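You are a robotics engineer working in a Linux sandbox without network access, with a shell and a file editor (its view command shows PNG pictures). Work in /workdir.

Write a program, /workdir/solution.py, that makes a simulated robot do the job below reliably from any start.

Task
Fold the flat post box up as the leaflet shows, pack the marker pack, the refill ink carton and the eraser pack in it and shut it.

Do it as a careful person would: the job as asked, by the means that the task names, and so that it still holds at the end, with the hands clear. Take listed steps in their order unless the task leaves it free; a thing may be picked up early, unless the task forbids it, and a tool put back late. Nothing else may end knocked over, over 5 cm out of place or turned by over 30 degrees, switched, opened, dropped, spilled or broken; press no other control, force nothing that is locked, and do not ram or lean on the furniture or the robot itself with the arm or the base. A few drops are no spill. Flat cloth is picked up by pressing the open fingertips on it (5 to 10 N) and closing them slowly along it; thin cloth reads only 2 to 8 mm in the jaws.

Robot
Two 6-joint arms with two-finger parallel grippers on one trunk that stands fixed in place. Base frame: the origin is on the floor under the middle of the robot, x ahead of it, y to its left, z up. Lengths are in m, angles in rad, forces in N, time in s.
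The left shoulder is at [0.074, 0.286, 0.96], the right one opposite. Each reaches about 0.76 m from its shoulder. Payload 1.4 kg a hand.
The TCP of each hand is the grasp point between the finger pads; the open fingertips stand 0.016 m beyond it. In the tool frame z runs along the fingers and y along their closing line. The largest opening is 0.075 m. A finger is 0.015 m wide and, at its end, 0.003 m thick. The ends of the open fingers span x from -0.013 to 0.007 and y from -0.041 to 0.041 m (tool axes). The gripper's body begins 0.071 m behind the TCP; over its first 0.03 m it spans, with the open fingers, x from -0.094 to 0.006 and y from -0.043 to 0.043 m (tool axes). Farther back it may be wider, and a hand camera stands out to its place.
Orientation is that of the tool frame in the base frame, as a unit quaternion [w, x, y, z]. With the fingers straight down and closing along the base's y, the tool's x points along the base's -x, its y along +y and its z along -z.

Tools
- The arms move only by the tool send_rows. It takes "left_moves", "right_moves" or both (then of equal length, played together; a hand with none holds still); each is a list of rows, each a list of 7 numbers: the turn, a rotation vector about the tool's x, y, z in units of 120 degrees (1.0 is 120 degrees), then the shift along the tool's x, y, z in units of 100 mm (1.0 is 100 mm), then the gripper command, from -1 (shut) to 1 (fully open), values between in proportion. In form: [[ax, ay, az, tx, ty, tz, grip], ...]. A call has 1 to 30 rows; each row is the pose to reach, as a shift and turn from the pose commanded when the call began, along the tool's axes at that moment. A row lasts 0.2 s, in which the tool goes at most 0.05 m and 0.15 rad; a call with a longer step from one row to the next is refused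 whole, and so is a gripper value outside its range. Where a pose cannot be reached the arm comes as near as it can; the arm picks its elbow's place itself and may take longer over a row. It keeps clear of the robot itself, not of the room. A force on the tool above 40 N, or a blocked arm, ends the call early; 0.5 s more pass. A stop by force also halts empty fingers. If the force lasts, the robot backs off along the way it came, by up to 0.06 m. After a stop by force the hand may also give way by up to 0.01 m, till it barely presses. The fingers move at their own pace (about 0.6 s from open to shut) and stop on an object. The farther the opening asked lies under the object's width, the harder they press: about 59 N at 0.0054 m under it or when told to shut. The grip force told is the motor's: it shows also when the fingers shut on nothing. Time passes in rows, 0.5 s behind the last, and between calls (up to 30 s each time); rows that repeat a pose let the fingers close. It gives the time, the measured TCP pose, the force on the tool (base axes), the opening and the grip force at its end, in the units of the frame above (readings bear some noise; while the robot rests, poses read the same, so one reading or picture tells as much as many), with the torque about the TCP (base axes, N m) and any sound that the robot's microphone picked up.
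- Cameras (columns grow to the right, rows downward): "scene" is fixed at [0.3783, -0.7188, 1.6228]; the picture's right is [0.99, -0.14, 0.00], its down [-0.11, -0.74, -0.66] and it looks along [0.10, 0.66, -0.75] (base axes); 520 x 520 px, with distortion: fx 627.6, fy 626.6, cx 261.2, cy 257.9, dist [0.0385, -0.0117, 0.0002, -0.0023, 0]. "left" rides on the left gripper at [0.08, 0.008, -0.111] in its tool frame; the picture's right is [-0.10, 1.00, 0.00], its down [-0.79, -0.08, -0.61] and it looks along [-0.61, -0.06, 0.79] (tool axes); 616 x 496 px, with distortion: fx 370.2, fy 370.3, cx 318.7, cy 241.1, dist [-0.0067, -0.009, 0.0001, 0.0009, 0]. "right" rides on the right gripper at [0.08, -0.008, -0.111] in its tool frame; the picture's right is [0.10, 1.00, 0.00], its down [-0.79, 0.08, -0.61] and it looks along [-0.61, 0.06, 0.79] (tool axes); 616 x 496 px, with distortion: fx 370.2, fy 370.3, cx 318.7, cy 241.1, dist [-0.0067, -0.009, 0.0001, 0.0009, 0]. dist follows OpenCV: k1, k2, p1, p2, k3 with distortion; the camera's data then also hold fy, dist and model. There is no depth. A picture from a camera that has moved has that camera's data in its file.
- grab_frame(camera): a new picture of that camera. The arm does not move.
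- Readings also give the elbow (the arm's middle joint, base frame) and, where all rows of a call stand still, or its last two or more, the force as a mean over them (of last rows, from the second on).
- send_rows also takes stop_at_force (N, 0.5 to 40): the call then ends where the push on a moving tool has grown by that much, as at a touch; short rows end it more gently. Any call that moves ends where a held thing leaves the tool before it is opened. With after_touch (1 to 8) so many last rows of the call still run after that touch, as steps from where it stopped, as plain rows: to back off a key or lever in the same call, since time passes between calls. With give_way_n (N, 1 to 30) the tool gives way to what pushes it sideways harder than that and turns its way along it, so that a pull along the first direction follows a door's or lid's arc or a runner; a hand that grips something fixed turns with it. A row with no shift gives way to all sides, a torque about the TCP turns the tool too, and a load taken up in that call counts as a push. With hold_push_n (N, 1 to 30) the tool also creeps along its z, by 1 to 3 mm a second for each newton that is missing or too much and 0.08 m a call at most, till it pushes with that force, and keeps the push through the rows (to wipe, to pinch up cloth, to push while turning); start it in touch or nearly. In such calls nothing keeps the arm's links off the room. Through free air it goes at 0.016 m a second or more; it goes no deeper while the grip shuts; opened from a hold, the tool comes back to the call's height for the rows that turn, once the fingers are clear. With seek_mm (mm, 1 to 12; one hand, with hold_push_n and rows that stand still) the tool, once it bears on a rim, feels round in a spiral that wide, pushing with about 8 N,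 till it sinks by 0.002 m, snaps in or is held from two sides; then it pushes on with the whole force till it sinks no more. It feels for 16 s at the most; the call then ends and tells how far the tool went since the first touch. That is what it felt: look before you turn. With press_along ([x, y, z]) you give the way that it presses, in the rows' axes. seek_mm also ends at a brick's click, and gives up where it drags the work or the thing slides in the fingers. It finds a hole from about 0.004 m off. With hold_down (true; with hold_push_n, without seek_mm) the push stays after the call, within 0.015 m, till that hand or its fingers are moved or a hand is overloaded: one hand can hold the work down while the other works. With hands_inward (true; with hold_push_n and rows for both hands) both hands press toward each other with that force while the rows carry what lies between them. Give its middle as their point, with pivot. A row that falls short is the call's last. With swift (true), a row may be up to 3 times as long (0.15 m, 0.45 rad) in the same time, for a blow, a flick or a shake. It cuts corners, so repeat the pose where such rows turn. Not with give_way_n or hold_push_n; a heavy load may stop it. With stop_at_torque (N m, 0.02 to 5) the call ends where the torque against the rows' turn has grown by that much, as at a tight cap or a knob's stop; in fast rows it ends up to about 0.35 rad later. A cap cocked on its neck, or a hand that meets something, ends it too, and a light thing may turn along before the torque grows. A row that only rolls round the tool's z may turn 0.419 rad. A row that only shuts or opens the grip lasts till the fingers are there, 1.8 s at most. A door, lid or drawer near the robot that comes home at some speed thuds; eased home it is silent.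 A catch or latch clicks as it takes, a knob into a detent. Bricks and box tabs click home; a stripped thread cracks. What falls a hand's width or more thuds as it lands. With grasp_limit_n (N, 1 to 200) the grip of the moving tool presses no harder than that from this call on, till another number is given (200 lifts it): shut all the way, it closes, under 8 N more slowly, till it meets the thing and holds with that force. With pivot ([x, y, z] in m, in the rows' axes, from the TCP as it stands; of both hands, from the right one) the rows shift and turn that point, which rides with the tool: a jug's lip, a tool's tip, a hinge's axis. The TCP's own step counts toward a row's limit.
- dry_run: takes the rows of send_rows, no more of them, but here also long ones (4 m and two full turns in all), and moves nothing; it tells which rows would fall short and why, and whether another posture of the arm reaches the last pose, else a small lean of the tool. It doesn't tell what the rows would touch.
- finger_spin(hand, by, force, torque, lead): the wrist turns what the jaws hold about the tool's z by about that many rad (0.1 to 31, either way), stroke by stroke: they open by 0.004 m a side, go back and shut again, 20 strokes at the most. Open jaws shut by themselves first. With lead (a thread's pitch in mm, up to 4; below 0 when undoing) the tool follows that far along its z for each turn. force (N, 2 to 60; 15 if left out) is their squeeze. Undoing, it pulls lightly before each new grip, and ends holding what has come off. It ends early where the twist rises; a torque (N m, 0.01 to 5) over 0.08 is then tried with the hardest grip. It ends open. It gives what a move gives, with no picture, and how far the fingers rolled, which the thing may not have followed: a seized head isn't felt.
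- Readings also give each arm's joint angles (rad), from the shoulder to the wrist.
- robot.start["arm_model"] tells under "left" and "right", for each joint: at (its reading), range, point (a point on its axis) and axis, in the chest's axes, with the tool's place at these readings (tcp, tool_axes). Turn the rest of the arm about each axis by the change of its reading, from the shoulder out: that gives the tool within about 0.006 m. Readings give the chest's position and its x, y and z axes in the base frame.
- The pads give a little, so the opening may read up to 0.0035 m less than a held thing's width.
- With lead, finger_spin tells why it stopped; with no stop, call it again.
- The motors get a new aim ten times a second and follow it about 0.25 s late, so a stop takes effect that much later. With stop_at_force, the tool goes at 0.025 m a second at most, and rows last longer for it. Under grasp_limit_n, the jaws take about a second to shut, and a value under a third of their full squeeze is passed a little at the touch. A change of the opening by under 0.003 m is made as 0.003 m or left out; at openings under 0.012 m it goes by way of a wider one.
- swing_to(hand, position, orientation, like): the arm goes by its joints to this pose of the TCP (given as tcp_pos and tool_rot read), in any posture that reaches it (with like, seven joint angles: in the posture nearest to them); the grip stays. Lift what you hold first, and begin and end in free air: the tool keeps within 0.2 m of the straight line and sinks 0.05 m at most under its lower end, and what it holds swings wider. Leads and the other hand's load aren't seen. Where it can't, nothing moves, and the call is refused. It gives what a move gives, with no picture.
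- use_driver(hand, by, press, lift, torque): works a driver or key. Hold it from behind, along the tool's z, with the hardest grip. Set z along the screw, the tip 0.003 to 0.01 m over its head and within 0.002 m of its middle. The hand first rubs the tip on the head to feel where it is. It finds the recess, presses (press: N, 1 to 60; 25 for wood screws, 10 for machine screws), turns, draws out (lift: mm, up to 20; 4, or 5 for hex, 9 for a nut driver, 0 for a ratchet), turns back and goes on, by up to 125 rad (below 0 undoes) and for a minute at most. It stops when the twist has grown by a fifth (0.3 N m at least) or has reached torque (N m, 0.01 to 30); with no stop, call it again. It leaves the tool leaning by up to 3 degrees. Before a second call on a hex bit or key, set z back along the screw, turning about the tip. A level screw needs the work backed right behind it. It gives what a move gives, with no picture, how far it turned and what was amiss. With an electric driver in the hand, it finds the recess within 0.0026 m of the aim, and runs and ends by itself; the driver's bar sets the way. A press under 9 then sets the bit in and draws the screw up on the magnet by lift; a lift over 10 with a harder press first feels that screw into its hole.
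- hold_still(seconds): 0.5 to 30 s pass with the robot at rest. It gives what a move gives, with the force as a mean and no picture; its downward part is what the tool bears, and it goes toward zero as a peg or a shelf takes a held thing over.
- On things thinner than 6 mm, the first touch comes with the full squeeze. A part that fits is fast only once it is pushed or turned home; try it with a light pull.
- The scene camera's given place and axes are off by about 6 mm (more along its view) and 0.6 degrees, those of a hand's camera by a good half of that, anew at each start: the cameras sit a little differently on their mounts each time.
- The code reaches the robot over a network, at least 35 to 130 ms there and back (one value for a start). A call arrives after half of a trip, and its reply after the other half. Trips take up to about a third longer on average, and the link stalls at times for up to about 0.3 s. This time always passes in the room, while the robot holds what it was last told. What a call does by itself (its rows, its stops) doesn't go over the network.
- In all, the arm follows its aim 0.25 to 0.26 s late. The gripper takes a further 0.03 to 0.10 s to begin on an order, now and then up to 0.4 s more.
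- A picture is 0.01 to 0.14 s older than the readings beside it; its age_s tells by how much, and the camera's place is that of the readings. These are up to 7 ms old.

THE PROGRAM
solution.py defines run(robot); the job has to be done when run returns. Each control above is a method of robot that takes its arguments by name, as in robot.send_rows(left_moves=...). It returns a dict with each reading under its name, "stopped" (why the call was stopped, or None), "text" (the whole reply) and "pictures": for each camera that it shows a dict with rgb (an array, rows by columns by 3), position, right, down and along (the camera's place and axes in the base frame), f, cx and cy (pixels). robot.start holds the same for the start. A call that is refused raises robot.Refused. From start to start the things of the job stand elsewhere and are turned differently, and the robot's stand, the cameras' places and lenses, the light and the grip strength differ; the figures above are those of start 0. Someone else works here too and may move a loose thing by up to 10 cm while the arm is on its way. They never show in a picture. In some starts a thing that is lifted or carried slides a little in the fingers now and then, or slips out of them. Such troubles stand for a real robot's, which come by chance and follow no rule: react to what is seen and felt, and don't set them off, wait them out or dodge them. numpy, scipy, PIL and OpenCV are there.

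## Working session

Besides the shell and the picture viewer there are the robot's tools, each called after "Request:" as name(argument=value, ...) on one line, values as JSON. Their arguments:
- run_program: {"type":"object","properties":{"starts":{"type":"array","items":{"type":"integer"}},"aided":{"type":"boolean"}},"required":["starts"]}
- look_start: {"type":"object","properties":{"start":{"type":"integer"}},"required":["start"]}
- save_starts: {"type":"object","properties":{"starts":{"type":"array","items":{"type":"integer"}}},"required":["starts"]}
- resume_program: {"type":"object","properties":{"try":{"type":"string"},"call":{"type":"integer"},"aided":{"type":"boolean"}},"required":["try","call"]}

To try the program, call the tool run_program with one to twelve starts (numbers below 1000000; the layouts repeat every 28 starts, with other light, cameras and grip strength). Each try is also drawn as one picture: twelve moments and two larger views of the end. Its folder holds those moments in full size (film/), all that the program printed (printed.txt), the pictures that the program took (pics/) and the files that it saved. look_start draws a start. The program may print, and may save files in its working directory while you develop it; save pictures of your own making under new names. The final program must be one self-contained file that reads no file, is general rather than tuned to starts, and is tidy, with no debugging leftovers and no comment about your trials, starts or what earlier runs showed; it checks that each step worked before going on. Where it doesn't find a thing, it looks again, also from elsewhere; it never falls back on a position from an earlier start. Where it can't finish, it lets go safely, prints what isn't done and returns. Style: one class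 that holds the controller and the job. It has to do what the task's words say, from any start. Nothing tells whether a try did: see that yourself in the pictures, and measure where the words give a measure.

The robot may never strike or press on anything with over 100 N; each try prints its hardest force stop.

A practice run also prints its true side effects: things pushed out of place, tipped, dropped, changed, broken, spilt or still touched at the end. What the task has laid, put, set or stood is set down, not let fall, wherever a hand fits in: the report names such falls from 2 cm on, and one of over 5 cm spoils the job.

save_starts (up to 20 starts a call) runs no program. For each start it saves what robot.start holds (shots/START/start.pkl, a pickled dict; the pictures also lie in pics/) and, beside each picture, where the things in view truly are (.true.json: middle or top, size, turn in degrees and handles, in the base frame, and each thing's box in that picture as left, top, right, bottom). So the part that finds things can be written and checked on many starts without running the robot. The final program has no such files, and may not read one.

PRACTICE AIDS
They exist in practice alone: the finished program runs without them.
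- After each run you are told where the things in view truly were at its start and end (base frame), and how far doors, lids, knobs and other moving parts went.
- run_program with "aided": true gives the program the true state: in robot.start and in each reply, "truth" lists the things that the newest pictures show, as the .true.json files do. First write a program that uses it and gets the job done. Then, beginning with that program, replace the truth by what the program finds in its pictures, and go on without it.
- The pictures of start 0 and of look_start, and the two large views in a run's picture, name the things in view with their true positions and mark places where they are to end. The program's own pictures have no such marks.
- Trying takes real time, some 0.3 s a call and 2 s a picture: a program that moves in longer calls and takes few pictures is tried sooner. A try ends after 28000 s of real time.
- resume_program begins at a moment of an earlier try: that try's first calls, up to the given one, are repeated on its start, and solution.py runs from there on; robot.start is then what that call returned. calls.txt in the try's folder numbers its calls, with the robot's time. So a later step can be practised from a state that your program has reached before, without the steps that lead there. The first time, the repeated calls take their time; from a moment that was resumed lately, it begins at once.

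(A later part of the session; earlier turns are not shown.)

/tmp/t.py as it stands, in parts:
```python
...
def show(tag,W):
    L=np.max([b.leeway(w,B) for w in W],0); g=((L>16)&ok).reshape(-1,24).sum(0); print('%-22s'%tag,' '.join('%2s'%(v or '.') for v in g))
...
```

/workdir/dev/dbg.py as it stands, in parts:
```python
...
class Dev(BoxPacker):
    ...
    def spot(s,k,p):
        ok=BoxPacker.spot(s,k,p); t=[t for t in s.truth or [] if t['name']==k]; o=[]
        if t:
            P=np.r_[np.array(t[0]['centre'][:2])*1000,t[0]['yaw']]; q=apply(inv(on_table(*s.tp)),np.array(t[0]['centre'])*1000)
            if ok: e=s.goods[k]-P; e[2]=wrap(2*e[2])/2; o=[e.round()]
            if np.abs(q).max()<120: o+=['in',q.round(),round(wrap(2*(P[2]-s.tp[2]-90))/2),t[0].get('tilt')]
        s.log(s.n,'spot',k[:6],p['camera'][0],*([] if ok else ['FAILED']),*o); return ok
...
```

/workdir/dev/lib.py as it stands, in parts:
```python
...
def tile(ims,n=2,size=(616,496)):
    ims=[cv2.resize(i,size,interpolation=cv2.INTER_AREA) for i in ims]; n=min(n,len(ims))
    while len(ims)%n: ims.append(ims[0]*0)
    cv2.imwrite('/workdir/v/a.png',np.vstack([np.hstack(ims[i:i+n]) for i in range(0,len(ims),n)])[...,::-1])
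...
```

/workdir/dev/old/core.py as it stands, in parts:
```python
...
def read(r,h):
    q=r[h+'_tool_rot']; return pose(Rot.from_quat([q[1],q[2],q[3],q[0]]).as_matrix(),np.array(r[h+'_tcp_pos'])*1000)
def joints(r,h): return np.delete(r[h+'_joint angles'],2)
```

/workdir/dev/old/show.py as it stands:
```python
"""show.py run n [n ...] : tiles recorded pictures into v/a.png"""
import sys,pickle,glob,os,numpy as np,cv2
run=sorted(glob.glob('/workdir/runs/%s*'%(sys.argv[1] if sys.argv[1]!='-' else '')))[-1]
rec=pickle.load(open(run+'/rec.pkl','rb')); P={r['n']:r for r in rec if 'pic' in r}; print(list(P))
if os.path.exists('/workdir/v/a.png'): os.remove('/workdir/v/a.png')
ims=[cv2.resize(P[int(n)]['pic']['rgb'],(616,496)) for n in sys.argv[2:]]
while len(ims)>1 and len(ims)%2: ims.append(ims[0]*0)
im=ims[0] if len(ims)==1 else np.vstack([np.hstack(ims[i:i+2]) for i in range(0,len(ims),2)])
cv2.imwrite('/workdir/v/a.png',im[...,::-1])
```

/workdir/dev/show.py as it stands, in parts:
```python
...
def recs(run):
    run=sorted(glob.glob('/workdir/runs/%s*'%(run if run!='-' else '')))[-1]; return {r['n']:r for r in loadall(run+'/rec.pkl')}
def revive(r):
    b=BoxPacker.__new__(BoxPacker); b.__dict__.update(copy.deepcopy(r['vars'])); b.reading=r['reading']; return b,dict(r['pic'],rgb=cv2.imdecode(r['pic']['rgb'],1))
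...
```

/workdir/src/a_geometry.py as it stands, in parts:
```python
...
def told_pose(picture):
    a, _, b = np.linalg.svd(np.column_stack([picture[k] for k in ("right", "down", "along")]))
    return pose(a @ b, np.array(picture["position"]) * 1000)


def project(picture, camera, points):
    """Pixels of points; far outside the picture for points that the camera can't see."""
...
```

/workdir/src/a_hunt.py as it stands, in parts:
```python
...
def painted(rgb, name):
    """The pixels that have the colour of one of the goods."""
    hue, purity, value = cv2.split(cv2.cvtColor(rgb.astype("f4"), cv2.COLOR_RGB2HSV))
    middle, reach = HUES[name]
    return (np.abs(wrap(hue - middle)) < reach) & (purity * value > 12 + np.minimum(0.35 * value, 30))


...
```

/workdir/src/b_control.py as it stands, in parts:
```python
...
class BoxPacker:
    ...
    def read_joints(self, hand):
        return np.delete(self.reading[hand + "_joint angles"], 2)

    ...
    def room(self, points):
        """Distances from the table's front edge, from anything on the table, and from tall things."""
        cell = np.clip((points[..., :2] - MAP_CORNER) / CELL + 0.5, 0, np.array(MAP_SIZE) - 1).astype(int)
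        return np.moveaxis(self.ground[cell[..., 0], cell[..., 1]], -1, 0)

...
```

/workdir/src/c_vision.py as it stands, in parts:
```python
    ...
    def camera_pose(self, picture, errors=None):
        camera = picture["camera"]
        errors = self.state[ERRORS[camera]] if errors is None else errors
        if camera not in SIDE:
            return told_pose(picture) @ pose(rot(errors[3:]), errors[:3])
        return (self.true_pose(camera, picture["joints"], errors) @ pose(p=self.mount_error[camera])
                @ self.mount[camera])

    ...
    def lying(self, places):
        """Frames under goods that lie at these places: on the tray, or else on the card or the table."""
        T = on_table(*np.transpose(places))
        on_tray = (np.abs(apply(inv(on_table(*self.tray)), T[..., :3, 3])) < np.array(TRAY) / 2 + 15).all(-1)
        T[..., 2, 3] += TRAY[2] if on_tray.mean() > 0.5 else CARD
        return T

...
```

Request:
run_program(starts=[6,9,10,24], aided=true)

```text
start 6: the program ran to its end; ended at 1313 s after 557 calls; force stops 1, the hardest at 43 N; side effects: none; picture: runs/096_start6/film.png
truly, at the start (base frame, m): flat post box middle [0.362, 0.062, 0.741], turned -51.0 degrees; marker pack middle [0.46, -0.301, 0.758], turned -79.0 degrees; flat post box inside top [0.363, 0.063, 0.743], turned -51.0 degrees; refill ink carton middle [0.373, -0.295, 0.76], turned -86.0 degrees; eraser pack middle [0.299, -0.338, 0.757], turned -74.0 degrees; flat post box wall top middle [0.275, -0.009, 0.741], turned to -0.0 degrees (shut 90.0, open 0.0); flat post box front wall middle [0.296, 0.008, 0.741], turned to -0.0 degrees (shut 90.0, open 0.0); flat post box inner wall middle [0.254, -0.027, 0.741], turned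 to -0.0 degrees (shut 90.0, open 0.0); flat post box left front ear middle [0.221, 0.096, 0.741], turned to -0.0 degrees (shut 90.0, open 0.0); goods work board middle [0.376, -0.315, 0.744], turned -81.0 degrees; flat post box right front ear middle [0.368, -0.082, 0.741], turned to -0.0 degrees (shut 90.0, open 0.0); flat post box left side middle [0.289, 0.152, 0.741], turned to 0.0 degrees (shut 90.0, open 0.0); flat post box right side middle [0.436, -0.027, 0.741], turned to 0.0 degrees (shut 90.0, open 0.0); flat post box back wall middle [0.428, 0.117, 0.741], turned to -0.0 degrees (shut 90.0, open 0.0); flat post box left back ear middle [0.355, 0.206, 0.741], turned to 0.0 degrees (shut 90.0, open 0.0); flat post box right back ear middle [0.501, 0.027, 0.741], turned to 0.0 degrees (shut 90.0, open 0.0)
truly, at the end (base frame, m): flat post box middle [0.3, 0.04, 0.741], turned -15.0 degrees; flat post box inside top [0.301, 0.042, 0.743], turned -15.0 degrees; goods work board middle [0.376, -0.315, 0.744], turned -81.0 degrees
truly, parts that move: flat post box wall top turns from 90 (shut) to 0 (open) degrees: -0 at the start, -0.1 to 92.4 on the way, 85.2 at the end; flat post box front wall turns from 90 (shut) to 0 (open) degrees: -0 at the start, -2 to 90.7 on the way, 89.4 at the end; flat post box inner wall turns from 90 (shut) to 0 (open) degrees: -0 at the start, -0 to 110.7 on the way, 93.9 at the end; flat post box left front ear turns from 90 (shut) to 0 (open) degrees: -0 at the start, -70.9 to 154.9 on the way, 89.6 at the end; flat post box right front ear turns from 90 (shut) to 0 (open) degrees: -0 at the start, -28.1 to 161.5 on the way, 89.6 at the end; flat post box left side turns from 90 (shut) to 0 (open) degrees: 0 at the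 start, 0 to 159.2 on the way, 89.7 at the end; flat post box right side turns from 90 (shut) to 0 (open) degrees: 0 at the start, 0 to 147 on the way, 89.7 at the end; flat post box back wall turns from 90 (shut) to 0 (open) degrees: -0 at the start, -2.5 to 90.6 on the way, 88.6 at the end

start 9: the program ran to its end; ended at 1186 s after 521 calls; force stops 0; side effects: none; picture: runs/096_start9/film.png
truly, at the start (base frame, m): flat post box middle [0.407, 0.126, 0.741], turned -105.0 degrees; marker pack middle [0.361, -0.222, 0.758], turned 100.0 degrees; flat post box inside top [0.409, 0.125, 0.743], turned -105.0 degrees; refill ink carton middle [0.448, -0.23, 0.76], turned 93.0 degrees; eraser pack middle [0.523, -0.189, 0.757], turned 105.0 degrees; flat post box front wall middle [0.324, 0.147, 0.741], turned to -0.0 degrees (shut 90.0, open 0.0); flat post box wall top middle [0.298, 0.154, 0.741], turned to -0.0 degrees (shut 90.0, open 0.0); flat post box inner wall middle [0.272, 0.161, 0.741], turned to -0.0 degrees (shut 90.0, open 0.0); flat post box right front ear middle [0.293, 0.036, 0.741], turned to -0.0 degrees (shut 90.0, open 0.0); flat post box right side middle [0.378, 0.014, 0.741], turned to 0.0 degrees (shut 90.0, open 0.0); flat post box left front ear middle [0.352, 0.26, 0.741], turned to -0.0 degrees (shut 90.0, open 0.0); flat post box left side middle [0.437, 0.237, 0.741], turned to 0.0 degrees (shut 90.0, open 0.0); flat post box back wall middle [0.49, 0.104, 0.741], turned to -0.0 degrees (shut 90.0, open 0.0); flat post box right back ear middle [0.46, -0.008, 0.741], turned to 0.0 degrees (shut 90.0, open 0.0); flat post box left back ear middle [0.519, 0.216, 0.741], turned to 0.0 degrees (shut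 90.0, open 0.0); flat post box lid middle [0.568, 0.083, 0.741], turned to -0.0 degrees (shut 90.0, open 0.0)
truly, at the end (base frame, m): flat post box middle [0.364, -0.001, 0.741], turned 2.0 degrees; marker pack middle [0.363, 0.029, 0.752], turned 2.0 degrees; flat post box inside top [0.364, 0.001, 0.743], turned 2.0 degrees; refill ink carton middle [0.329, -0.018, 0.754], turned 2.0 degrees; eraser pack middle [0.402, -0.021, 0.751], turned 2.0 degrees; goods work board middle [0.445, -0.21, 0.744], turned 98.0 degrees
truly, parts that move: flat post box front wall turns from 90 (shut) to 0 (open) degrees: -0 at the start, -0.9 to 92 on the way, 89.5 at the end; flat post box wall top turns from 90 (shut) to 0 (open) degrees: -0 at the start, -0.1 to 98.6 on the way, 80.7 at the end; flat post box inner wall turns from 90 (shut) to 0 (open) degrees: -0 at the start, -6.3 to 108.8 on the way, 98.3 at the end; flat post box right front ear turns from 90 (shut) to 0 (open) degrees: -0 at the start, -31.4 to 161 on the way, 89.6 at the end; flat post box right side turns from 90 (shut) to 0 (open) degrees: 0 at the start, 0 to 147.9 on the way, 90.1 at the end; flat post box left front ear turns from 90 (shut) to 0 (open) degrees: -0 at the start, -68.8 to 154.6 on the way, 89.6 at the end; flat post box left side turns from 90 (shut) to 0 (open) degrees: 0 at the start, 0 to 159 on the way, 89.8 at the end; flat post box back wall turns from 90 (shut) to 0 (open) degrees: -0 at the start, -0.9 to 90.6 on the way, 87.6 at the end

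start 10: the program ran to its end; ended at 169 s after 92 calls; force stops 0; side effects: none; picture: runs/096_start10/film.png
truly, at the start (base frame, m): flat post box middle [0.314, 0.101, 0.741], turned -99.0 degrees; marker pack middle [0.368, -0.18, 0.758], turned 85.0 degrees; flat post box inside top [0.316, 0.101, 0.743], turned -99.0 degrees; refill ink carton middle [0.45, -0.211, 0.76], turned 78.0 degrees; eraser pack middle [0.533, -0.192, 0.757], turned 90.0 degrees; flat post box front wall middle [0.23, 0.114, 0.741], turned to -0.0 degrees (shut 90.0, open 0.0); flat post box back wall middle [0.399, 0.088, 0.741], turned to -0.0 degrees (shut 90.0, open 0.0); flat post box left side middle [0.332, 0.216, 0.741], turned to 0.0 degrees (shut 90.0, open 0.0); flat post box wall top middle [0.202, 0.119, 0.741], turned to -0.0 degrees (shut 90.0, open 0.0); flat post box right side middle [0.297, -0.013, 0.741], turned to 0.0 degrees (shut 90.0, open 0.0); flat post box left back ear middle [0.416, 0.202, 0.741], turned to 0.0 degrees (shut 90.0, open 0.0); flat post box left front ear middle [0.246, 0.229, 0.741], turned to -0.0 degrees (shut 90.0, open 0.0); flat post box inner wall middle [0.176, 0.123, 0.741], turned to -0.0 degrees (shut 90.0, open 0.0); flat post box right back ear middle [0.381, -0.026, 0.741], turned to 0.0 degrees (shut 90.0, open 0.0); flat post box right front ear middle [0.21, 0.0, 0.741], turned to -0.0 degrees (shut 90.0, open 0.0); flat post box lid middle [0.479, 0.076, 0.741], turned to -0.0 degrees (shut 90.0, open 0.0)
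truly, at the end (base frame, m): flat post box middle [0.274, 0.153, 0.742], turned -1.0 degrees; marker pack middle [0.368, -0.18, 0.758], turned 85.0 degrees; flat post box inside top [0.274, 0.155, 0.743], turned -1.0 degrees; refill ink carton middle [0.45, -0.211, 0.76], turned 78.0 degrees; eraser pack middle [0.533, -0.192, 0.757], turned 90.0 degrees; flat post box lid flap middle [0.278, 0.395, 0.742], turned to 0.0 degrees (shut 90.0, open 0.0); flat post box lid middle [0.277, 0.319, 0.742], turned to -0.0 degrees (shut 90.0, open 0.0); flat post box right lid wing middle [0.382, 0.32, 0.742], turned to 0.5 degrees (shut 90.0, open 0.0); flat post box left back ear middle [0.167, 0.236, 0.764], turned to -31.9 degrees (shut 90.0, open 0.0); flat post box back wall middle [0.276, 0.239, 0.742], turned to 0.0 degrees (shut 90.0, open 0.0); flat post box right back ear middle [0.391, 0.236, 0.746], turned to 0.7 degrees (shut 90.0, open 0.0); flat post box left side middle [0.18, 0.155, 0.766], turned to 83.7 degrees (shut 90.0, open 0.0)
truly, parts that move: flat post box front wall turns from 90 (shut) to 0 (open) degrees: -0 at the start, -0 to 0.2 on the way, 0.2 at the end; flat post box back wall turns from 90 (shut) to 0 (open) degrees: -0 at the start, -0 to 0.5 on the way, 0 at the end; flat post box left side turns from 90 (shut) to 0 (open) degrees: 0 at the start, 0 to 153.6 on the way, 83.7 at the end; flat post box wall top turns from 90 (shut) to 0 (open) degrees: -0 at the start, -0 to -0 on the way, -0 at the end; flat post box right side turns from 90 (shut) to 0 (open) degrees: 0 at the start, 0 to 10.5 on the way, 10.5 at the end; flat post box left back ear turns from 90 (shut) to 0 (open) degrees: 0 at the start, -51 to 0 on the way, -31.9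 at the end; flat post box left front ear turns from 90 (shut) to 0 (open) degrees: -0 at the start, -51 to -0 on the way, -31.8 at the end; flat post box inner wall turns from 90 (shut) to 0 (open) degrees: -0 at the start, -0 to -0 on the way, -0 at the end

start 24: the program ran to its end; ended at 1248 s after 572 calls; force stops 15, the hardest at 40 N; side effects: none; picture: runs/096_start24/film.png
truly, at the start (base frame, m): flat post box middle [0.499, 0.283, 0.741], turned 41.0 degrees; marker pack middle [0.576, -0.173, 0.758], turned 163.0 degrees; flat post box inside top [0.498, 0.284, 0.743], turned 41.0 degrees; refill ink carton middle [0.622, -0.098, 0.76], turned 156.0 degrees; eraser pack middle [0.619, -0.013, 0.757], turned 168.0 degrees; flat post box left back ear middle [0.356, 0.271, 0.741], turned to 0.0 degrees (shut 90.0, open 0.0); flat post box left lid wing middle [0.31, 0.342, 0.741], turned to 0.0 degrees (shut 90.0, open 0.0); flat post box left side middle [0.412, 0.207, 0.741], turned to 0.0 degrees (shut 90.0, open 0.0); flat post box back wall middle [0.443, 0.347, 0.741], turned to -0.0 degrees (shut 90.0, open 0.0); flat post box lid middle [0.39, 0.408, 0.741], turned to -0.0 degrees (shut 90.0, open 0.0); flat post box left front ear middle [0.469, 0.141, 0.741], turned to -0.0 degrees (shut 90.0, open 0.0); flat post box lid flap middle [0.34, 0.466, 0.741], turned to 0.0 degrees (shut 90.0, open 0.0); flat post box front wall middle [0.556, 0.218, 0.741], turned to -0.0 degrees (shut 90.0, open 0.0); flat post box wall top middle [0.574, 0.197, 0.741], turned to -0.0 degrees (shut 90.0, open 0.0); flat post box right lid wing middle [0.467, 0.479, 0.741], turned to 0.0 degrees (shut 90.0, open 0.0); flat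 post box right back ear middle [0.531, 0.423, 0.741], turned to 0.0 degrees (shut 90.0, open 0.0)
truly, at the end (base frame, m): flat post box middle [0.403, 0.101, 0.741], turned 0.0 degrees; marker pack middle [0.407, 0.125, 0.752], turned 179.0 degrees; flat post box inside top [0.403, 0.103, 0.743], turned 0.0 degrees; refill ink carton middle [0.372, 0.081, 0.754], turned 179.0 degrees; eraser pack middle [0.677, -0.028, 0.757], turned 168.0 degrees; flat post box lid flap middle [0.405, 0.328, 0.79], turned to 55.9 degrees (shut 90.0, open 0.0); flat post box left lid wing middle [0.319, 0.265, 0.777], turned to 95.8 degrees (shut 90.0, open 0.0); flat post box lid middle [0.405, 0.266, 0.759], turned to 5.5 degrees (shut 90.0, open 0.0); flat post box right lid wing middle [0.49, 0.264, 0.777], turned to 94.7 degrees (shut 90.0, open 0.0); flat post box left back ear middle [0.339, 0.162, 0.765], turned to 84.9 degrees (shut 90.0, open 0.0); flat post box back wall middle [0.404, 0.187, 0.744], turned to 6.9 degrees (shut 90.0, open 0.0)
truly, parts that move: flat post box left back ear turns from 90 (shut) to 0 (open) degrees: 0 at the start, -48.1 to 162.1 on the way, 84.9 at the end; flat post box left lid wing turns from 90 (shut) to 0 (open) degrees: 0 at the start, 0 to 172 on the way, 95.8 at the end; flat post box left side turns from 90 (shut) to 0 (open) degrees: 0 at the start, 0 to 152.6 on the way, 90.1 at the end; flat post box back wall turns from 90 (shut) to 0 (open) degrees: -0 at the start, -0.6 to 57.9 on the way, 6.9 at the end; flat post box lid turns from 90 (shut) to 0 (open) degrees: -0 at the start, -0.1 to 32.2 on the way, 5.5 at the end; flat post box left front ear turns from 90 (shut) to 0 (open) degrees: -0 at the start, -48.2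 to 150.1 on the way, 89.6 at the end; flat post box lid flap turns from 90 (shut) to 0 (open) degrees: 0 at the start, 0 to 112.1 on the way, 55.9 at the end; flat post box front wall turns from 90 (shut) to 0 (open) degrees: -0 at the start, -1.4 to 90.8 on the way, 89.5 at the end
```

```bash
cd /workdir && cut -c1-200 runs/096_start10/log.txt | head -60; echo; grep -n "eraser" runs/096_start24/log.txt | head -3; awk '/== eraser/{f=1} f' runs/096_start24/log.txt | cut -c1-200 | head -50
```

```text
7 look s 0.79  [ 6. -8. -0.] 
8 look l 0.87  [ 5. -5. -0.] 
9 look r 0.87  [ 6. -3.  0.] 
way left side left [-0.  -0.2 -1. ] [ 30.  -33.5] [ 0.   0.5 -0.9]
14 look r 0.85  [ 6. -3.  0.] 
19 == left side
22 push l [ 23.6 111.8   5.8] F [ 3 17 10] w45/6N [314. 102.  -9.] 
24 rock l [ 23.1 113.1   7.9] F [ 2 10  7] w45/5N [314. 102.  -9.] ls=6
26 prise l [32.3 81.6 50.6] F [-3  3 -6] w44/1N [314. 102.  -9.] ls=77
42 bend l [40.4 41.2 20.4] F [-6  4 21] w33/2N [315. 103.  -8.] ls=154 lbe=-51 lfe=-51
44 look l 0.76  [ 7. -3.  1.] ls=82(84) lfe=-15?(-32) lbe=-16(-32)
carry to [321. 150.  88.] left 16 1 
49 look l 0.76  [ 4. -2. -0.] lfe=-33(-32) lbe=-16(-32)
54 look l 0.70  [7. 1. 0.] lbe=-16(-32)
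way right side left [ 0.   0.2 -1. ] [-20.   58.5] [ 0.7  0.  -0.7]
57 look r 0.83  [ 7. -0.  0.] lbe=-16(-32)
62 look l 0.86  [4. 0. 0.] lbe=-16(-32)
63 == right side
66 push l [   6.1 -119.3    5.4] F [ 3 -8  6] w44/4N [317. 152.  88.] ls=84 lbe=-32 lfe=-32
68 rock l [  -5.5 -120.1    9.2] F [ 0 -9  6] w44/2N [288. 152.  88.] 
70 prise l [  -8.7 -102.8   57.4] F [ 1 -7 -1] w44/0N [274. 153.  89.] rs=10
87 bend l [ -6.8 -87.3  17.9] F [-1 -5 -4] w35/0N [274. 153.  89.] 
89 look l 0.61  [12.  1. -1.] lbe=-16(-32) rs=0(10) rfe=0(0) rbe=0(1)
Stopped: found no place where the arms reach the right side. Not done: folding the walls, folding the lid's flap and wings, packing the goods, shutting the box.

128:451 spot eraser r [-8. -8.  2.]
129:way eraser pack right [ 0.  -0.6 -0.8]
130:454 == eraser pack
454 == eraser pack
456 spot eraser r [118.  24.  -9.]
  ## 457 ['stopped in row 5 (right hand): the arm was blocked (hand on something outside); the commanded pose is now the ']
  ## 458 ['stopped in row 7 (right hand): the force on the tool passed its limit at 40 N (the readings are from after the']
461 spot eraser r [-32. -23.   2.]
way eraser pack right [ 0.  -0.6 -0.8]
464 == eraser pack
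466 spot eraser r [-5. -6.  4.]
468 spot eraser r [70. 20. -0.]
  ## 469 ['stopped in row 4 (right hand): the force on the tool passed its limit at 40 N (the readings are from after the']
  ## 470 ['stopped in row 8 (right hand): the force on the tool passed its limit at 40 N (the readings are from after the']
473 spot eraser r [-16. -12.   2.]
way eraser pack right [ 0.  -0.6 -0.8]
476 == eraser pack
478 spot eraser r [117.  24.  -8.]
  ## 479 ['stopped in row 2 (right hand): the force on the tool passed its limit at 40 N (the readings are from after the']
  ## 480 ['stopped in row 3 (right hand): the force on the tool passed its limit at 40 N (the readings are from after the']
483 spot eraser r [-38. -26.   4.]
carry to [ 405.  157. -353.] left 16 0 
way eraser pack right [ 0.   0.6 -0.8]
496 == eraser pack
498 spot eraser r [-6. -7.  5.]
500 spot eraser r [56. 18.  3.]
  ## 501 ['stopped in row 4 (right hand): the force on the tool passed its limit at 40 N (the readings are from after the']
  ## 502 ['stopped in row 7 (right hand): the force on the tool passed its limit at 40 N (the readings are from after the']
505 spot eraser r [-40. -23.   5.]
way eraser pack right [ 0.   0.6 -0.8]
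508 == eraser pack
510 spot eraser r [-6. -7.  4.]
512 spot eraser r [82. 24. -1.]
  ## 513 ['stopped in row 4 (right hand): the force on the tool passed its limit at 40 N (the readings are from after the']
  ## 514 ['stopped in row 2 (right hand): the force on the tool passed its limit at 40 N (the readings are from after the']
517 spot eraser r [-12. -12.   2.]
way eraser pack right [ 0.   0.6 -0.8]
520 == eraser pack
522 spot eraser r [78. 16. -2.]
  ## 523 ['stopped in row 4 (right hand): the force on the tool passed its limit at 40 N (the readings are from after the']
527 spot eraser r [ -6. -10.   2.]
carry to [ 403.  102. -269.] left 16 0 
way eraser pack right [ 0.  -0.6 -0.8]
540 == eraser pack
542 spot eraser r [120.  29. -10.]
  ## 543 ['stopped in row 6 (right hand): the arm was blocked (hand on something outside); the commanded pose is now the ']
  ## 544 ['stopped in row 5 (right hand): the force on the tool passed its limit at 40 N (the readings are from after the']
548 spot eraser l [-3. -5.  0.]
way eraser pack right [ 0.  -0.6 -0.8]
552 == eraser pack
554 spot eraser r [116.  24.  -8.]
  ## 555 ['stopped in row 5 (right hand): the force on the tool passed its limit at 40 N (the readings are from after the']
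  ## 556 ['stopped in row 1 (right hand): the force on the tool passed its limit at 40 N (the readings are from after the']
```

```bash
cd /workdir && cat dev/lg.py; python dev/lg.py 096:6 | cut -c1-220
```

```text
"""lg.py RUN [from [to]] : condensed log"""
import sys,glob,re
for f in sorted(glob.glob('/workdir/runs/%s/log.txt'%sys.argv[1].replace(':','_start'))):
    a,z=[*map(int,sys.argv[2:]),9999][:2] if sys.argv[2:] else (0,9999); n=0; out='\n### '+f.split('/')[-2]; said=set()
    for l in open(f):
        l=re.sub(r'\[ ','[',re.sub(r' +',' ',l.strip())); l=re.sub(r'\. ?\]',']',l); l=l.replace('. ',' ').replace('-0 ','0 ')
        m=re.match(r'(?:## )?(\d+) ',l); n=int(m[1]) if m else n
        if not a<=n<=z: continue
        if ' look ' in l:
            head,_,rest=l.partition(']'); bad=[]
            for x in rest.split():
                k=re.match(r'(\w+)=(-?\d+)\??(?:\((-?\d+)\))?',x)
                if k[3] and abs(int(k[2])-int(k[3]))>5 and (k[1],int(k[3])//4) not in said: bad.append(x); said.add((k[1],int(k[3])//4))
            e=max(abs(float(v)) for v in head.split('[')[1].split())
            if bad or 'FAIL' in l or e>14: out+=' <'+head.replace(' look','')+'] '+' '.join(bad)+'>'
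        elif l.startswith('way'): out+='\n'+(re.sub(r' (l|r)(eft|ight) \[.*',r' \1',l[4:]) if a==0 else re.sub(r' (l|r)(eft|ight) \[',r' \1[',l[4:]).replace('0.','.'))
        elif a==0 and (l.startswith('carry') or ' reach ' in l and '#' not in l or ' spot ' in l and ' in ' not in l or re.match(r'\d+ (slid|touch|catch|fence|hop|land) ',l)): out+=' c'*(l[0]=='c')
        elif '==' in l: out+=' @%d'%n
        elif l.startswith('##'): out+=' #'+re.sub(r'hand out of reach, approached as far as the arm can: row \d+ \(row \d+: the |stopped in row \d+ |; the comm.*|; sh.*|\[\'|\'\]','',l[2:])
        elif ' F [' in l:
            l=re.sub(r' F \[[^\]]*\]','',l); l=re.sub(r'(\d)\.\d',r'\1',l); l=re.sub(r' \[\d{3} [^\]]*\]','',l)
            if re.match(r'\d+ (grip|enter|swing|release|pull|stand|raise|turn) ',l): l=re.sub(r' [lr] \[.*?\]','',l) if 'grip' in l else re.sub(r' [lr] \[.*N','',l)
            if a==0 and re.match(r'\d+ (push|rock|bend|press) ',l): l=re.sub(r' [lr] \[.*?\] w\d+/',' ',l)
            out+=' |'+l.split(' ',1)[1]
        else: out+=('\n' if l[0] in 'cSCT' else ' ')+l
    print(out)

### 096_start6
right side r @19 |push 7N |rock 4N rs=6 |prise r [-27 -81 47] w44/2N rs=84 |bend 3N rfe=-28 rs=147 rbe=-28 <47 r 0.83 [10 -1 0] rbe=-4(-10)> c
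left side r @64 |push 6N rfe=-10 rs=83 rbe=-10 |rock 4N ls=6 |prise r [2 79 53] w44/1N ls=79 |bend 3N lfe=-71 ls=159 lbe=-71 <94 r 0.75 [10 -1 -0] lfe=-15?(-34) lbe=-15?(-34)>
left back ear r @104
right back ear l @121 c
left front ear l # 139 ["right arm would meet the robot's body"] 139 REFIND
left front ear l # 145 ["right arm would meet the robot's body"] 145 REFIND
left front ear l @159
right front ear l @168
front l @183 |push 5N lfe=84 rfe=85 ls=90 lbe=85 rbe=85 |rock 3N front=3 |prise l [-94 -9 87] w44/1N top=9 front=52 inner=8 lfe=87 c
front l @211 |bend 55N top=2 front=85 lfe=89 rfe=89 c <232 l 0.73 [9 -2 -0] top=12?(6)>
inner l @245 |over l [-63 -18 67] w65/0N top=42 front=91 inner=33 lfe=94 rfe=95 ls=87 |roll l [-57 -25 38] w32/1N top=92 front=87 lfe=90 rfe=90 ls=89 rs=89 |squeeze l [-64 -20 22] w8/54N top=70 front=90 inner=110 |seat r
back r @300 |push r w45/6N |rock r w44/4N |prise r w44/0N back=41 lid=14 flap=3
back r @313 <319 r 0.70 [9 -3 -1] flap=50(56)> c
left wing l <331 r 0.74 [7 1 -0] top=85(79)> @336 |bend l w73/0N inner=101 back=2 lw=80 lid=-2 flap=56 |press l w20/1N back=0 lw=172 lid=-0
right wing l <357 l 0.85 [10 -3 0] inner=96(102)> @358 # 359 the left forearm leant on something, up to 6 N # 360 the left forearm leant on something, up to 9 N |bend l w74/0N back=4 lw=93 lid=-2 rw=42 |press l w18/0N ba
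right wing l <373 l 0.59 [10 -5 1] rw=-0(33)> @374 # 375 the left upper arm leant on something, up to 25 N', '(right hand): the force on the tool passed its limit at 43 N (the readings are from after the
right wing l @386 |bend l w74/0N back=3 lid=-2 rw=71 |press l w19/7N back=0 lid=0 rw=172 <400 l 0.57 [10 -4 -1] lid=10?(-1) rw=107(92)> c
marker pack r @415 |lower r [30 -2 7] w41/13N 428 REFIND 432 spot marker l [12 -4 2] in [23 1 12] 1 0
refill ink carton r @438
refill ink carton r @451 |lower r [-15 34 7] w26/11N 464 REFIND 468 spot refill l [10 -4 3] in [-20 38 14] 2 0 468 spot marker l [12 -3 -0] in [24 0 12] 1 0
eraser pack r @474 |lower r [-15 -34 8] w33/13N 489 REFIND 493 spot refill l [10 -4 2] in [-20 38 14] 1 0 493 spot eraser l [9 -3 -2] in [-19 -34 11] 0 0 493 spot marker l [12 -2 -0] in [28 1 12] 1 0 c
lid l @508 |half l [38 -4 75] w0/42N r [-52 -51 52] w7/0N top=85 inner=94 back=90 lbe=90 rbe=90 lid=45 <522 r 0.57 [2 3 0] back=84(90) lid=52(41)> |tuck r [-19 -13 54] w55/1N back=87 lid=85 flap=97 rw=91 |home r [-68 -15
The box is folded, packed and shut.
```

```bash
cd /workdir && cat dev/show.py dev/gaps.py dev/lib.py; python dev/show.py 096_start24 451 456 466 468; python dev/lg.py 096:6 325 402 | cut -c1-900
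```

```text
"""show.py run n [n ...] : tiles recorded pictures (n+ : with overlay before the fit) into v/a.png"""
exec(open('/workdir/dev/lib.py').read())
def recs(run):
    run=sorted(glob.glob('/workdir/runs/%s*'%(run if run!='-' else '')))[-1]; return {r['n']:r for r in loadall(run+'/rec.pkl')}
def revive(r):
    b=BoxPacker.__new__(BoxPacker); b.__dict__.update(copy.deepcopy(r['vars'])); b.reading=r['reading']; return b,dict(r['pic'],rgb=cv2.imdecode(r['pic']['rgb'],1))
if __name__=='__main__' and sys.argv[0].endswith('show.py'):
    P=recs(sys.argv[1]); ims=[]
    if len(sys.argv)<3: print(*['%d%s'%(n,r['pic']['camera'][0]) for n,r in P.items()])
    for a in sys.argv[2:]:
        b,p=revive(P[int(a.rstrip('+f'))])
        if a[-1]=='f': b.fit(p)
        ims.append(overlay(b,p) if a[-1] in '+f' else p['rgb'])
    if ims: tile(ims,2 if len(ims)<5 else 3,(616,496) if len(ims)<3 else (462,372))
"""gaps.py run from to : nearest balls of the two arms as measured"""
import sys
sys.argv[0]='x'
exec(open('/workdir/dev/show.py').read())
P=recs(sys.argv[1]); N=['f%d'%(i%5) for i in range(10)]+['b%d'%i for i in range(6)]+['l%d'%i for i in range(7)]
for n in P:
    if not int(sys.argv[2])<=n<=int(sys.argv[3]): continue
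    b,p=revive(P[n]); A,B=[arm_balls(h,b.box@b.tool(h),b.opening(h))[1] for h in SIDE]
    D=np.linalg.norm(A[:,None,:3]-B[:,:3],axis=-1)-A[:,None,3]-B[:,3]
    print(n,[(N[i//23],N[i%23],round(D.flat[i])) for i in np.argsort(D,None)[:3]],*[b.tool(h)[:3,2] for h in SIDE],'want',apply(inv(b.box)@b.true_pose('right',b.joints['right']),TIP*UP),'is',b.fingertips('right'),b.read_joints('right'))
"""offline helpers: loads src/*.py and dbg.py"""
import glob,pickle,sys,os,json,time
for _f in sorted(glob.glob('/workdir/src/*.py')): pass
exec(''.join(open(f).read() for f in sorted(glob.glob('/workdir/src/*.py'))))
exec(open('/workdir/dev/dbg.py').read())
class Still:
    def __init__(s,n): s.start=pickle.load(open(f'/workdir/shots/{n%28}/start.pkl','rb'))
def overlay(b,p,scale=1):
    im=p['rgb'].copy(); C=b.camera_pose(p); m=b.unhidden(p,C); im[m==0]//=2; im=cv2.resize(im,None,fx=scale,fy=scale,interpolation=cv2.INTER_CUBIC)
    for x in project(p,C,visible_cuts(b.box@panel_poses(b.state[FOLDS]),C[:3,3])[0]):
        x=((x+.5)*scale-1).round().astype(int)
        if 0<=x[0]<im.shape[1]-1 and 0<=x[1]<im.shape[0]-1: im[x[1]:x[1]+2,x[0]:x[0]+2]=(255,0,255)
    return im
def tile(ims,n=2,size=(616,496)):
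    ims=[cv2.resize(i,size,interpolation=cv2.INTER_AREA) for i in ims]; n=min(n,len(ims))
    while len(ims)%n: ims.append(ims[0]*0)
    cv2.imwrite('/workdir/v/a.png',np.vstack([np.hstack(ims[i:i+n]) for i in range(0,len(ims),n)])[...,::-1])
if os.path.exists('/workdir/v/a.png'): os.remove('/workdir/v/a.png')
def state(run,n=9999):
    x=[x for x in loadall(sorted(glob.glob('/workdir/runs/%s*/state.pkl'%run))[-1]) if x['vars']['n']<=n][-1]
    b=BoxPacker.__new__(BoxPacker); b.__dict__.update(x['vars']); b.log=print; return b

### 096_start6
left wing l[.3 -.7 -.6] [-58 -55] [0 .3 -.9] <331 r 0.74 [7 1 -0] top=85(79)> @336 |bend l w73/0N inner=101 back=2 lw=80 lid=-2 flap=56 |press l w20/1N back=0 lw=172 lid=-0
right wing l[.6 .6 -.5] [-58 -55] [0 .6 -.8] <357 l 0.85 [10 -3 0] inner=96(102)> @358 # 359 the left forearm leant on something, up to 6 N # 360 the left forearm leant on something, up to 9 N |bend l w74/0N back=4 lw=93 lid=-2 rw=42 |press l w18/0N back=0 lid=-0 <371 l 0.62 [7 -3 1] rw=-0(42)>
right wing l[.6 .6 -.5] <373 l 0.59 [10 -5 1] rw=-0(33)> @374 # 375 the left upper arm leant on something, up to 25 N', '(right hand): the force on the tool passed its limit at 43 N (the readings are from after the
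right wing l[.4 .5 -.8] [-58 -55] [0 .6 -.8] @386 |bend l w74/0N back=3 lid=-2 rw=71 |press l w19/7N back=0 lid=0 rw=172 <400 l 0.57 [10 -4 -1] lid=10?(-1) rw=107(92)>
```

View /workdir/v/a.png

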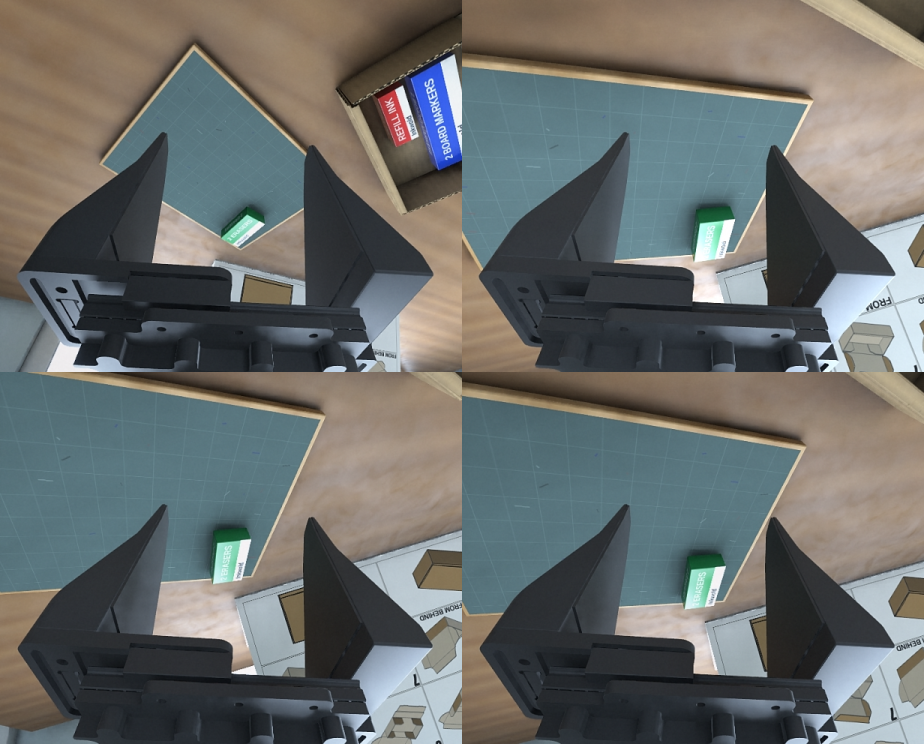

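```bash
cd /workdir && cat > /tmp/t1.py <<'EOF'
import sys; sys.argv=['x']
exec(open('/workdir/dev/show.py').read())
P=recs('096_start24')
np.set_printoptions(precision=2)
for n in (451,456,461,466,468):
    b,p=revive(P[n]); C=b.camera_pose(p); T=told_pose(p)
    t=[t for t in P[n]['truth'] if t['name']=='eraser pack'][0]; c=np.array(t['centre'])*1000
    print(n,'q',p['joints'],b.read_joints('right'),'cam',C[:3,3],C[:3,2],'told',T[:3,3],T[:3,2],'truth',c,project(p,C,c),'before',b.goods.get('eraser pack'))
    b.spot('eraser pack',p); print('   ->',b.goods['eraser pack'],b.lying(b.goods['eraser pack'])[:3,3],'room',b.room(c), 'tray',b.tray)
EOF
python /tmp/t1.py; python dev/gaps.py 096_start6 355 400; python dev/show.py 096_start6 357+ 371+ 373+ 400+
```

```text
451 q [0.39 0.81 0.86 1.39 1.56 0.11] [0.39 0.81 0.85 1.4  1.56 0.11] cam [ 390.8  -177.82 1043.32] [ 0.55  0.27 -0.79] told [ 378.2 -164.2 1040.2] [ 0.62  0.26 -0.74] truth [677. -28. 757.] [325.83 309.77] before None
   -> [668.5 -36.5 -10.5] [668.5 -36.5 749. ] room [396.    0.  117.1] tray [608. -92.  70.]
456 q [0.43 1.24 0.39 1.11 1.43 0.73] [0.43 1.25 0.35 1.12 1.44 0.73] cam [461.11 -44.76 937.19] [ 0.78  0.11 -0.62] told [455.7 -27.2 943. ] [ 0.81  0.09 -0.58] truth [677. -28. 757.] [298.99 239.02] before [668.5 -36.5 -10.5]
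   -> [795.5   -4.5  -20.67] [795.5  -4.5 742.8] room [396.    0.  117.1] tray [608. -92.  70.]
461 q [0.4  0.78 0.9  1.36 1.56 0.09] [0.4  0.79 0.89 1.36 1.56 0.09] cam [ 388.52 -175.96 1042.23] [ 0.56  0.29 -0.78] told [ 375.9 -162.4 1039.1] [ 0.63  0.28 -0.73] truth [677. -28. 757.] [316.24 304.18] before [795.5   -4.5  -20.67]
   -> [645.   -51.    -9.67] [645. -51. 749.] room [396.    0.  117.1] tray [608. -92.  70.]
466 q [0.42 1.08 0.71 0.96 1.43 0.71] [0.42 1.09 0.71 0.96 1.43 0.71] cam [450.59 -56.81 935.02] [ 0.77  0.12 -0.63] told [444.8 -39.6 940.2] [ 0.81  0.1  -0.58] truth [677. -28. 757.] [314.35 248.79] before [645.   -51.    -9.67]
   -> [672.   -34.5   -8.17] [672.  -34.5 749. ] room [396.    0.  117.1] tray [608. -92.  70.]
468 q [0.42 1.22 0.41 1.09 1.43 0.69] [0.42 1.24 0.39 1.1  1.43 0.69] cam [462.76 -51.18 938.89] [ 0.78  0.14 -0.6 ] told [457.2 -33.7 944.6] [ 0.82  0.12 -0.55] truth [677. -28. 757.] [293.72 228.86] before [672.   -34.5   -8.17]
   -> [747.    -8.   -12.33] [747.  -8. 749.] room [396.    0.  117.1] tray [608. -92.  70.]
357 [('l6', 'l0', 31), ('l5', 'l2', 32), ('l5', 'l1', 36)] [ 0.6  0.6 -0.5] [ 0.   0.6 -0.8] want [-57.9 -49.5  32.6] is [-57.3 -51.4  35.7] [ 1.2  0.8  1.7  0.1  1.3 -0.3]
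366 [('b4', 'f1', 49), ('b4', 'f2', 53), ('l1', 'l0', 57)] [ 0.6 -0.3 -0.7] [-0.   0.7 -0.8] want [-62.7 -46.2  32.7] is [-62.2 -46.   34.8] [ 1.2  0.8  1.7  0.1  1.3 -0.3]
369 [('l1', 'l0', 37), ('l2', 'l0', 38), ('b4', 'f1', 54)] [ 0.6 -0.  -0.8] [-0.   0.7 -0.8] want [-62.5 -46.   32.9] is [-62.  -45.3  35.1] [ 1.2  0.8  1.7  0.1  1.3 -0.3]
371 [('b4', 'b1', 35), ('b4', 'f2', 44), ('b4', 'b0', 48)] [ 0.6 -0.3 -0.7] [-0.   0.7 -0.8] want [-62.5 -45.9  32.9] is [-62.4 -44.7  35.4] [ 1.2  0.8  1.7  0.   1.3 -0.3]
373 [('l6', 'l0', 27), ('l5', 'l2', 32), ('l5', 'l1', 33)] [ 0.6  0.6 -0.5] [ 0.   0.7 -0.8] want [-59.8 -48.5  32.9] is [-59.7 -47.4  35.4] [ 1.2  0.8  1.7  0.   1.3 -0.3]
377 [('l6', 'l0', 27), ('l5', 'l2', 34), ('l5', 'l0', 34)] [ 0.6  0.6 -0.5] [ 0.   0.7 -0.7] want [-62.4 -46.3  33. ] is [-63.3 -43.5  37.6] [ 1.2  0.8  1.7  0.   1.3 -0.3]
381 [('l6', 'f4', 120), ('l6', 'b1', 127), ('l6', 'f2', 135)] [ 0.1  0.1 -1. ] [ 0.   0.7 -0.7] want [-52.2 -33.2 155.2] is [-52.2 -33.2 155.2] [ 1.2  0.6  1.6  0.3  1.2 -0.4]
385 [('l6', 'l0', 32), ('l5', 'l0', 52), ('l5', 'l1', 59)] [ 0.4  0.5 -0.8] [-0.   0.6 -0.8] want [-57.9 -49.5  32.6] is [-62.  -49.1  31.6] [ 1.2  0.8  1.6  0.1  1.3 -0.3]
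395 [('b4', 'b1', 64), ('b4', 'f2', 66), ('b4', 'b0', 73)] [ 0.4 -0.4 -0.9] [-0.   0.7 -0.8] want [-58.7 -46.5  32.7] is [-61.8 -45.8  31.4] [ 1.2  0.8  1.6  0.1  1.3 -0.3]
398 [('b4', 'f2', 69), ('b4', 'b1', 69), ('b4', 'b0', 71)] [ 0.4 -0.1 -0.9] [-0.   0.7 -0.8] want [-58.5 -46.3  32.9] is [-61.8 -45.7  30.6] [ 1.2  0.8  1.6  0.1  1.3 -0.3]
400 [('b4', 'b1', 61), ('b4', 'l0', 67), ('b4', 'f4', 78)] [ 0.4 -0.4 -0.8] [-0.   0.7 -0.8] want [-58.4 -46.2  32.9] is [-62.7 -44.7  31.7] [ 1.2  0.8  1.6  0.1  1.3 -0.3]
```

View /workdir/v/a.png

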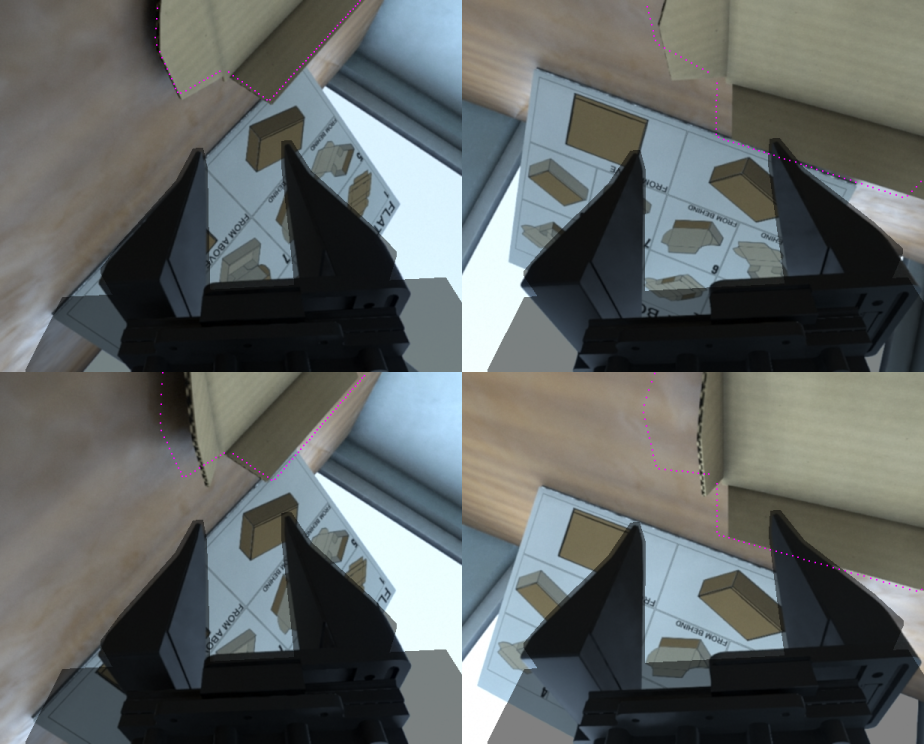

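```bash
cd /workdir && cat > /tmp/t1.py <<'EOF'
import sys; sys.argv=['x']
exec(open('/workdir/dev/show.py').read())
P=recs('096_start24')
np.set_printoptions(precision=3); ims=[]
for n in (451,461,473,483,456,466,468,478,498,500):
    b,p=revive(P[n]); C=b.camera_pose(p); T=told_pose(p)
    t=[t for t in P[n]['truth'] if t['name']=='eraser pack'][0]; c=np.array(t['centre'])*1000
    m=painted(p['rgb'],'eraser pack'); ys,xs=np.nonzero(m)
    print(n,p.get('age_s'),'dq',p['joints']-b.read_joints('right'),'want',b.joints['right']-b.read_joints('right'),'proj',project(p,C,c).round(),'seen',np.median(xs),np.median(ys))
    im=p['rgb'].copy(); x=project(p,C,c).astype(int); cv2.circle(im,tuple(map(int,x)),5,(255,0,255),2); ims.append(im)
tile(ims[:6],3,(410,330))
EOF
python /tmp/t1.py; sed -n 450,469p runs/096_start24/calls.txt | cut -c1-150
```

```text
451 0.075 dq [ 0.002 -0.004  0.006 -0.001 -0.001  0.002] want [0. 0. 0. 0. 0. 0.] proj [326. 310.] seen 321.0 300.0
461 0.081 dq [ 0.001 -0.005  0.007 -0.003 -0.     0.001] want [0. 0. 0. 0. 0. 0.] proj [316. 304.] seen 310.0 275.0
473 0.084 dq [ 0.    -0.006  0.008 -0.002 -0.001  0.002] want [0. 0. 0. 0. 0. 0.] proj [306. 296.] seen 303.0 280.0
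483 0.099 dq [ 0.001 -0.003  0.006 -0.002 -0.001  0.002] want [0. 0. 0. 0. 0. 0.] proj [316. 294.] seen 311.0 262.0
456 0.086 dq [-0.001 -0.01   0.037 -0.012 -0.     0.001] want [0. 0. 0. 0. 0. 0.] proj [299. 239.] seen 336.0 293.0
466 0.078 dq [-0.001 -0.004  0.005 -0.001  0.001  0.001] want [0. 0. 0. 0. 0. 0.] proj [314. 249.] seen 305.0 232.0
468 0.085 dq [ 0.001 -0.014  0.025 -0.012 -0.     0.001] want [0. 0. 0. 0. 0. 0.] proj [294. 229.] seen 320.0 267.0
478 0.079 dq [-0.    -0.009  0.023 -0.011 -0.001  0.002] want [0. 0. 0. 0. 0. 0.] proj [289. 222.] seen 324.0 281.0
498 0.086 dq [-0.001 -0.003  0.005 -0.001 -0.     0.   ] want [0. 0. 0. 0. 0. 0.] proj [316. 249.] seen 304.0 234.0
500 0.084 dq [-0.     0.005  0.029 -0.001  0.001  0.001] want [0. 0. 0. 0. 0. 0.] proj [310. 263.] seen 330.0 292.0
450 1013.1 s send_rows
451 1013.1 s grab_frame
452 1016.7 s send_rows
453 1016.8 s grab_frame
454 1017.8 s send_rows
455 1021.2 s send_rows
456 1021.3 s grab_frame
457 1023.5 s send_rows
458 1025.3 s send_rows
459 1026.1 s send_rows
460 1029.1 s send_rows
461 1029.2 s grab_frame
462 1032.5 s send_rows
463 1032.6 s grab_frame
464 1033.6 s send_rows
465 1036.8 s send_rows
466 1037.1 s grab_frame
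467 1039.0 s send_rows
468 1039.1 s grab_frame
469 1040.9 s send_rows
```

View /workdir/v/a.png

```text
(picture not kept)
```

```bash
cd /workdir; ls runs/096_start24/film | head -20; cat > /tmp/t1.py <<'EOF'
import sys; sys.argv=['x']
exec(open('/workdir/dev/show.py').read())
P=recs('096_start24')
for n in (451,456,461,466,468,478,483): print(n,P[n]['reading']['right_force'],P[n]['reading']['right_ft_torque'],P[n]['reading']['right_tcp_pos'])
F=sorted(glob.glob('/workdir/runs/096_start24/film/*'))
ims=[cv2.imread(f)[...,::-1] for f in F[-5:]]+[revive(P[7])[1]['rgb']]
tile(ims,3,(450,450))
EOF
python /tmp/t1.py
```

```text
00_0s.png
01_35s.png
02_75s.png
03_137s.png
04_196s.png
05_310s.png
06_440s.png
07_646s.png
08_761s.png
09_945s.png
10_1055s.png
11_1248s.png
451 [-0.2, -0.5, 0.2] [0.07, -0.03, -0.02] [0.4623, -0.1295, 0.9361]
456 [-11.6, -5.1, 0.4] [0.08, -0.1, 0.06] [0.5682, -0.0109, 0.8664]
461 [9.9, 5.3, 2.2] [0.08, 0.02, -0.04] [0.4609, -0.1247, 0.9369]
466 [-7.3, -2.4, 0.0] [0.07, -0.05, 0.05] [0.5545, -0.0237, 0.8574]
468 [-10.4, -5.6, 0.2] [0.04, -0.11, -0.02] [0.5687, -0.0149, 0.8646]
478 [-9.6, -4.1, 0.6] [0.06, -0.1, 0.04] [0.5697, -0.0111, 0.8732]
483 [10.0, 5.1, 4.0] [0.06, 0.09, -0.03] [0.4581, -0.1248, 0.9485]
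```

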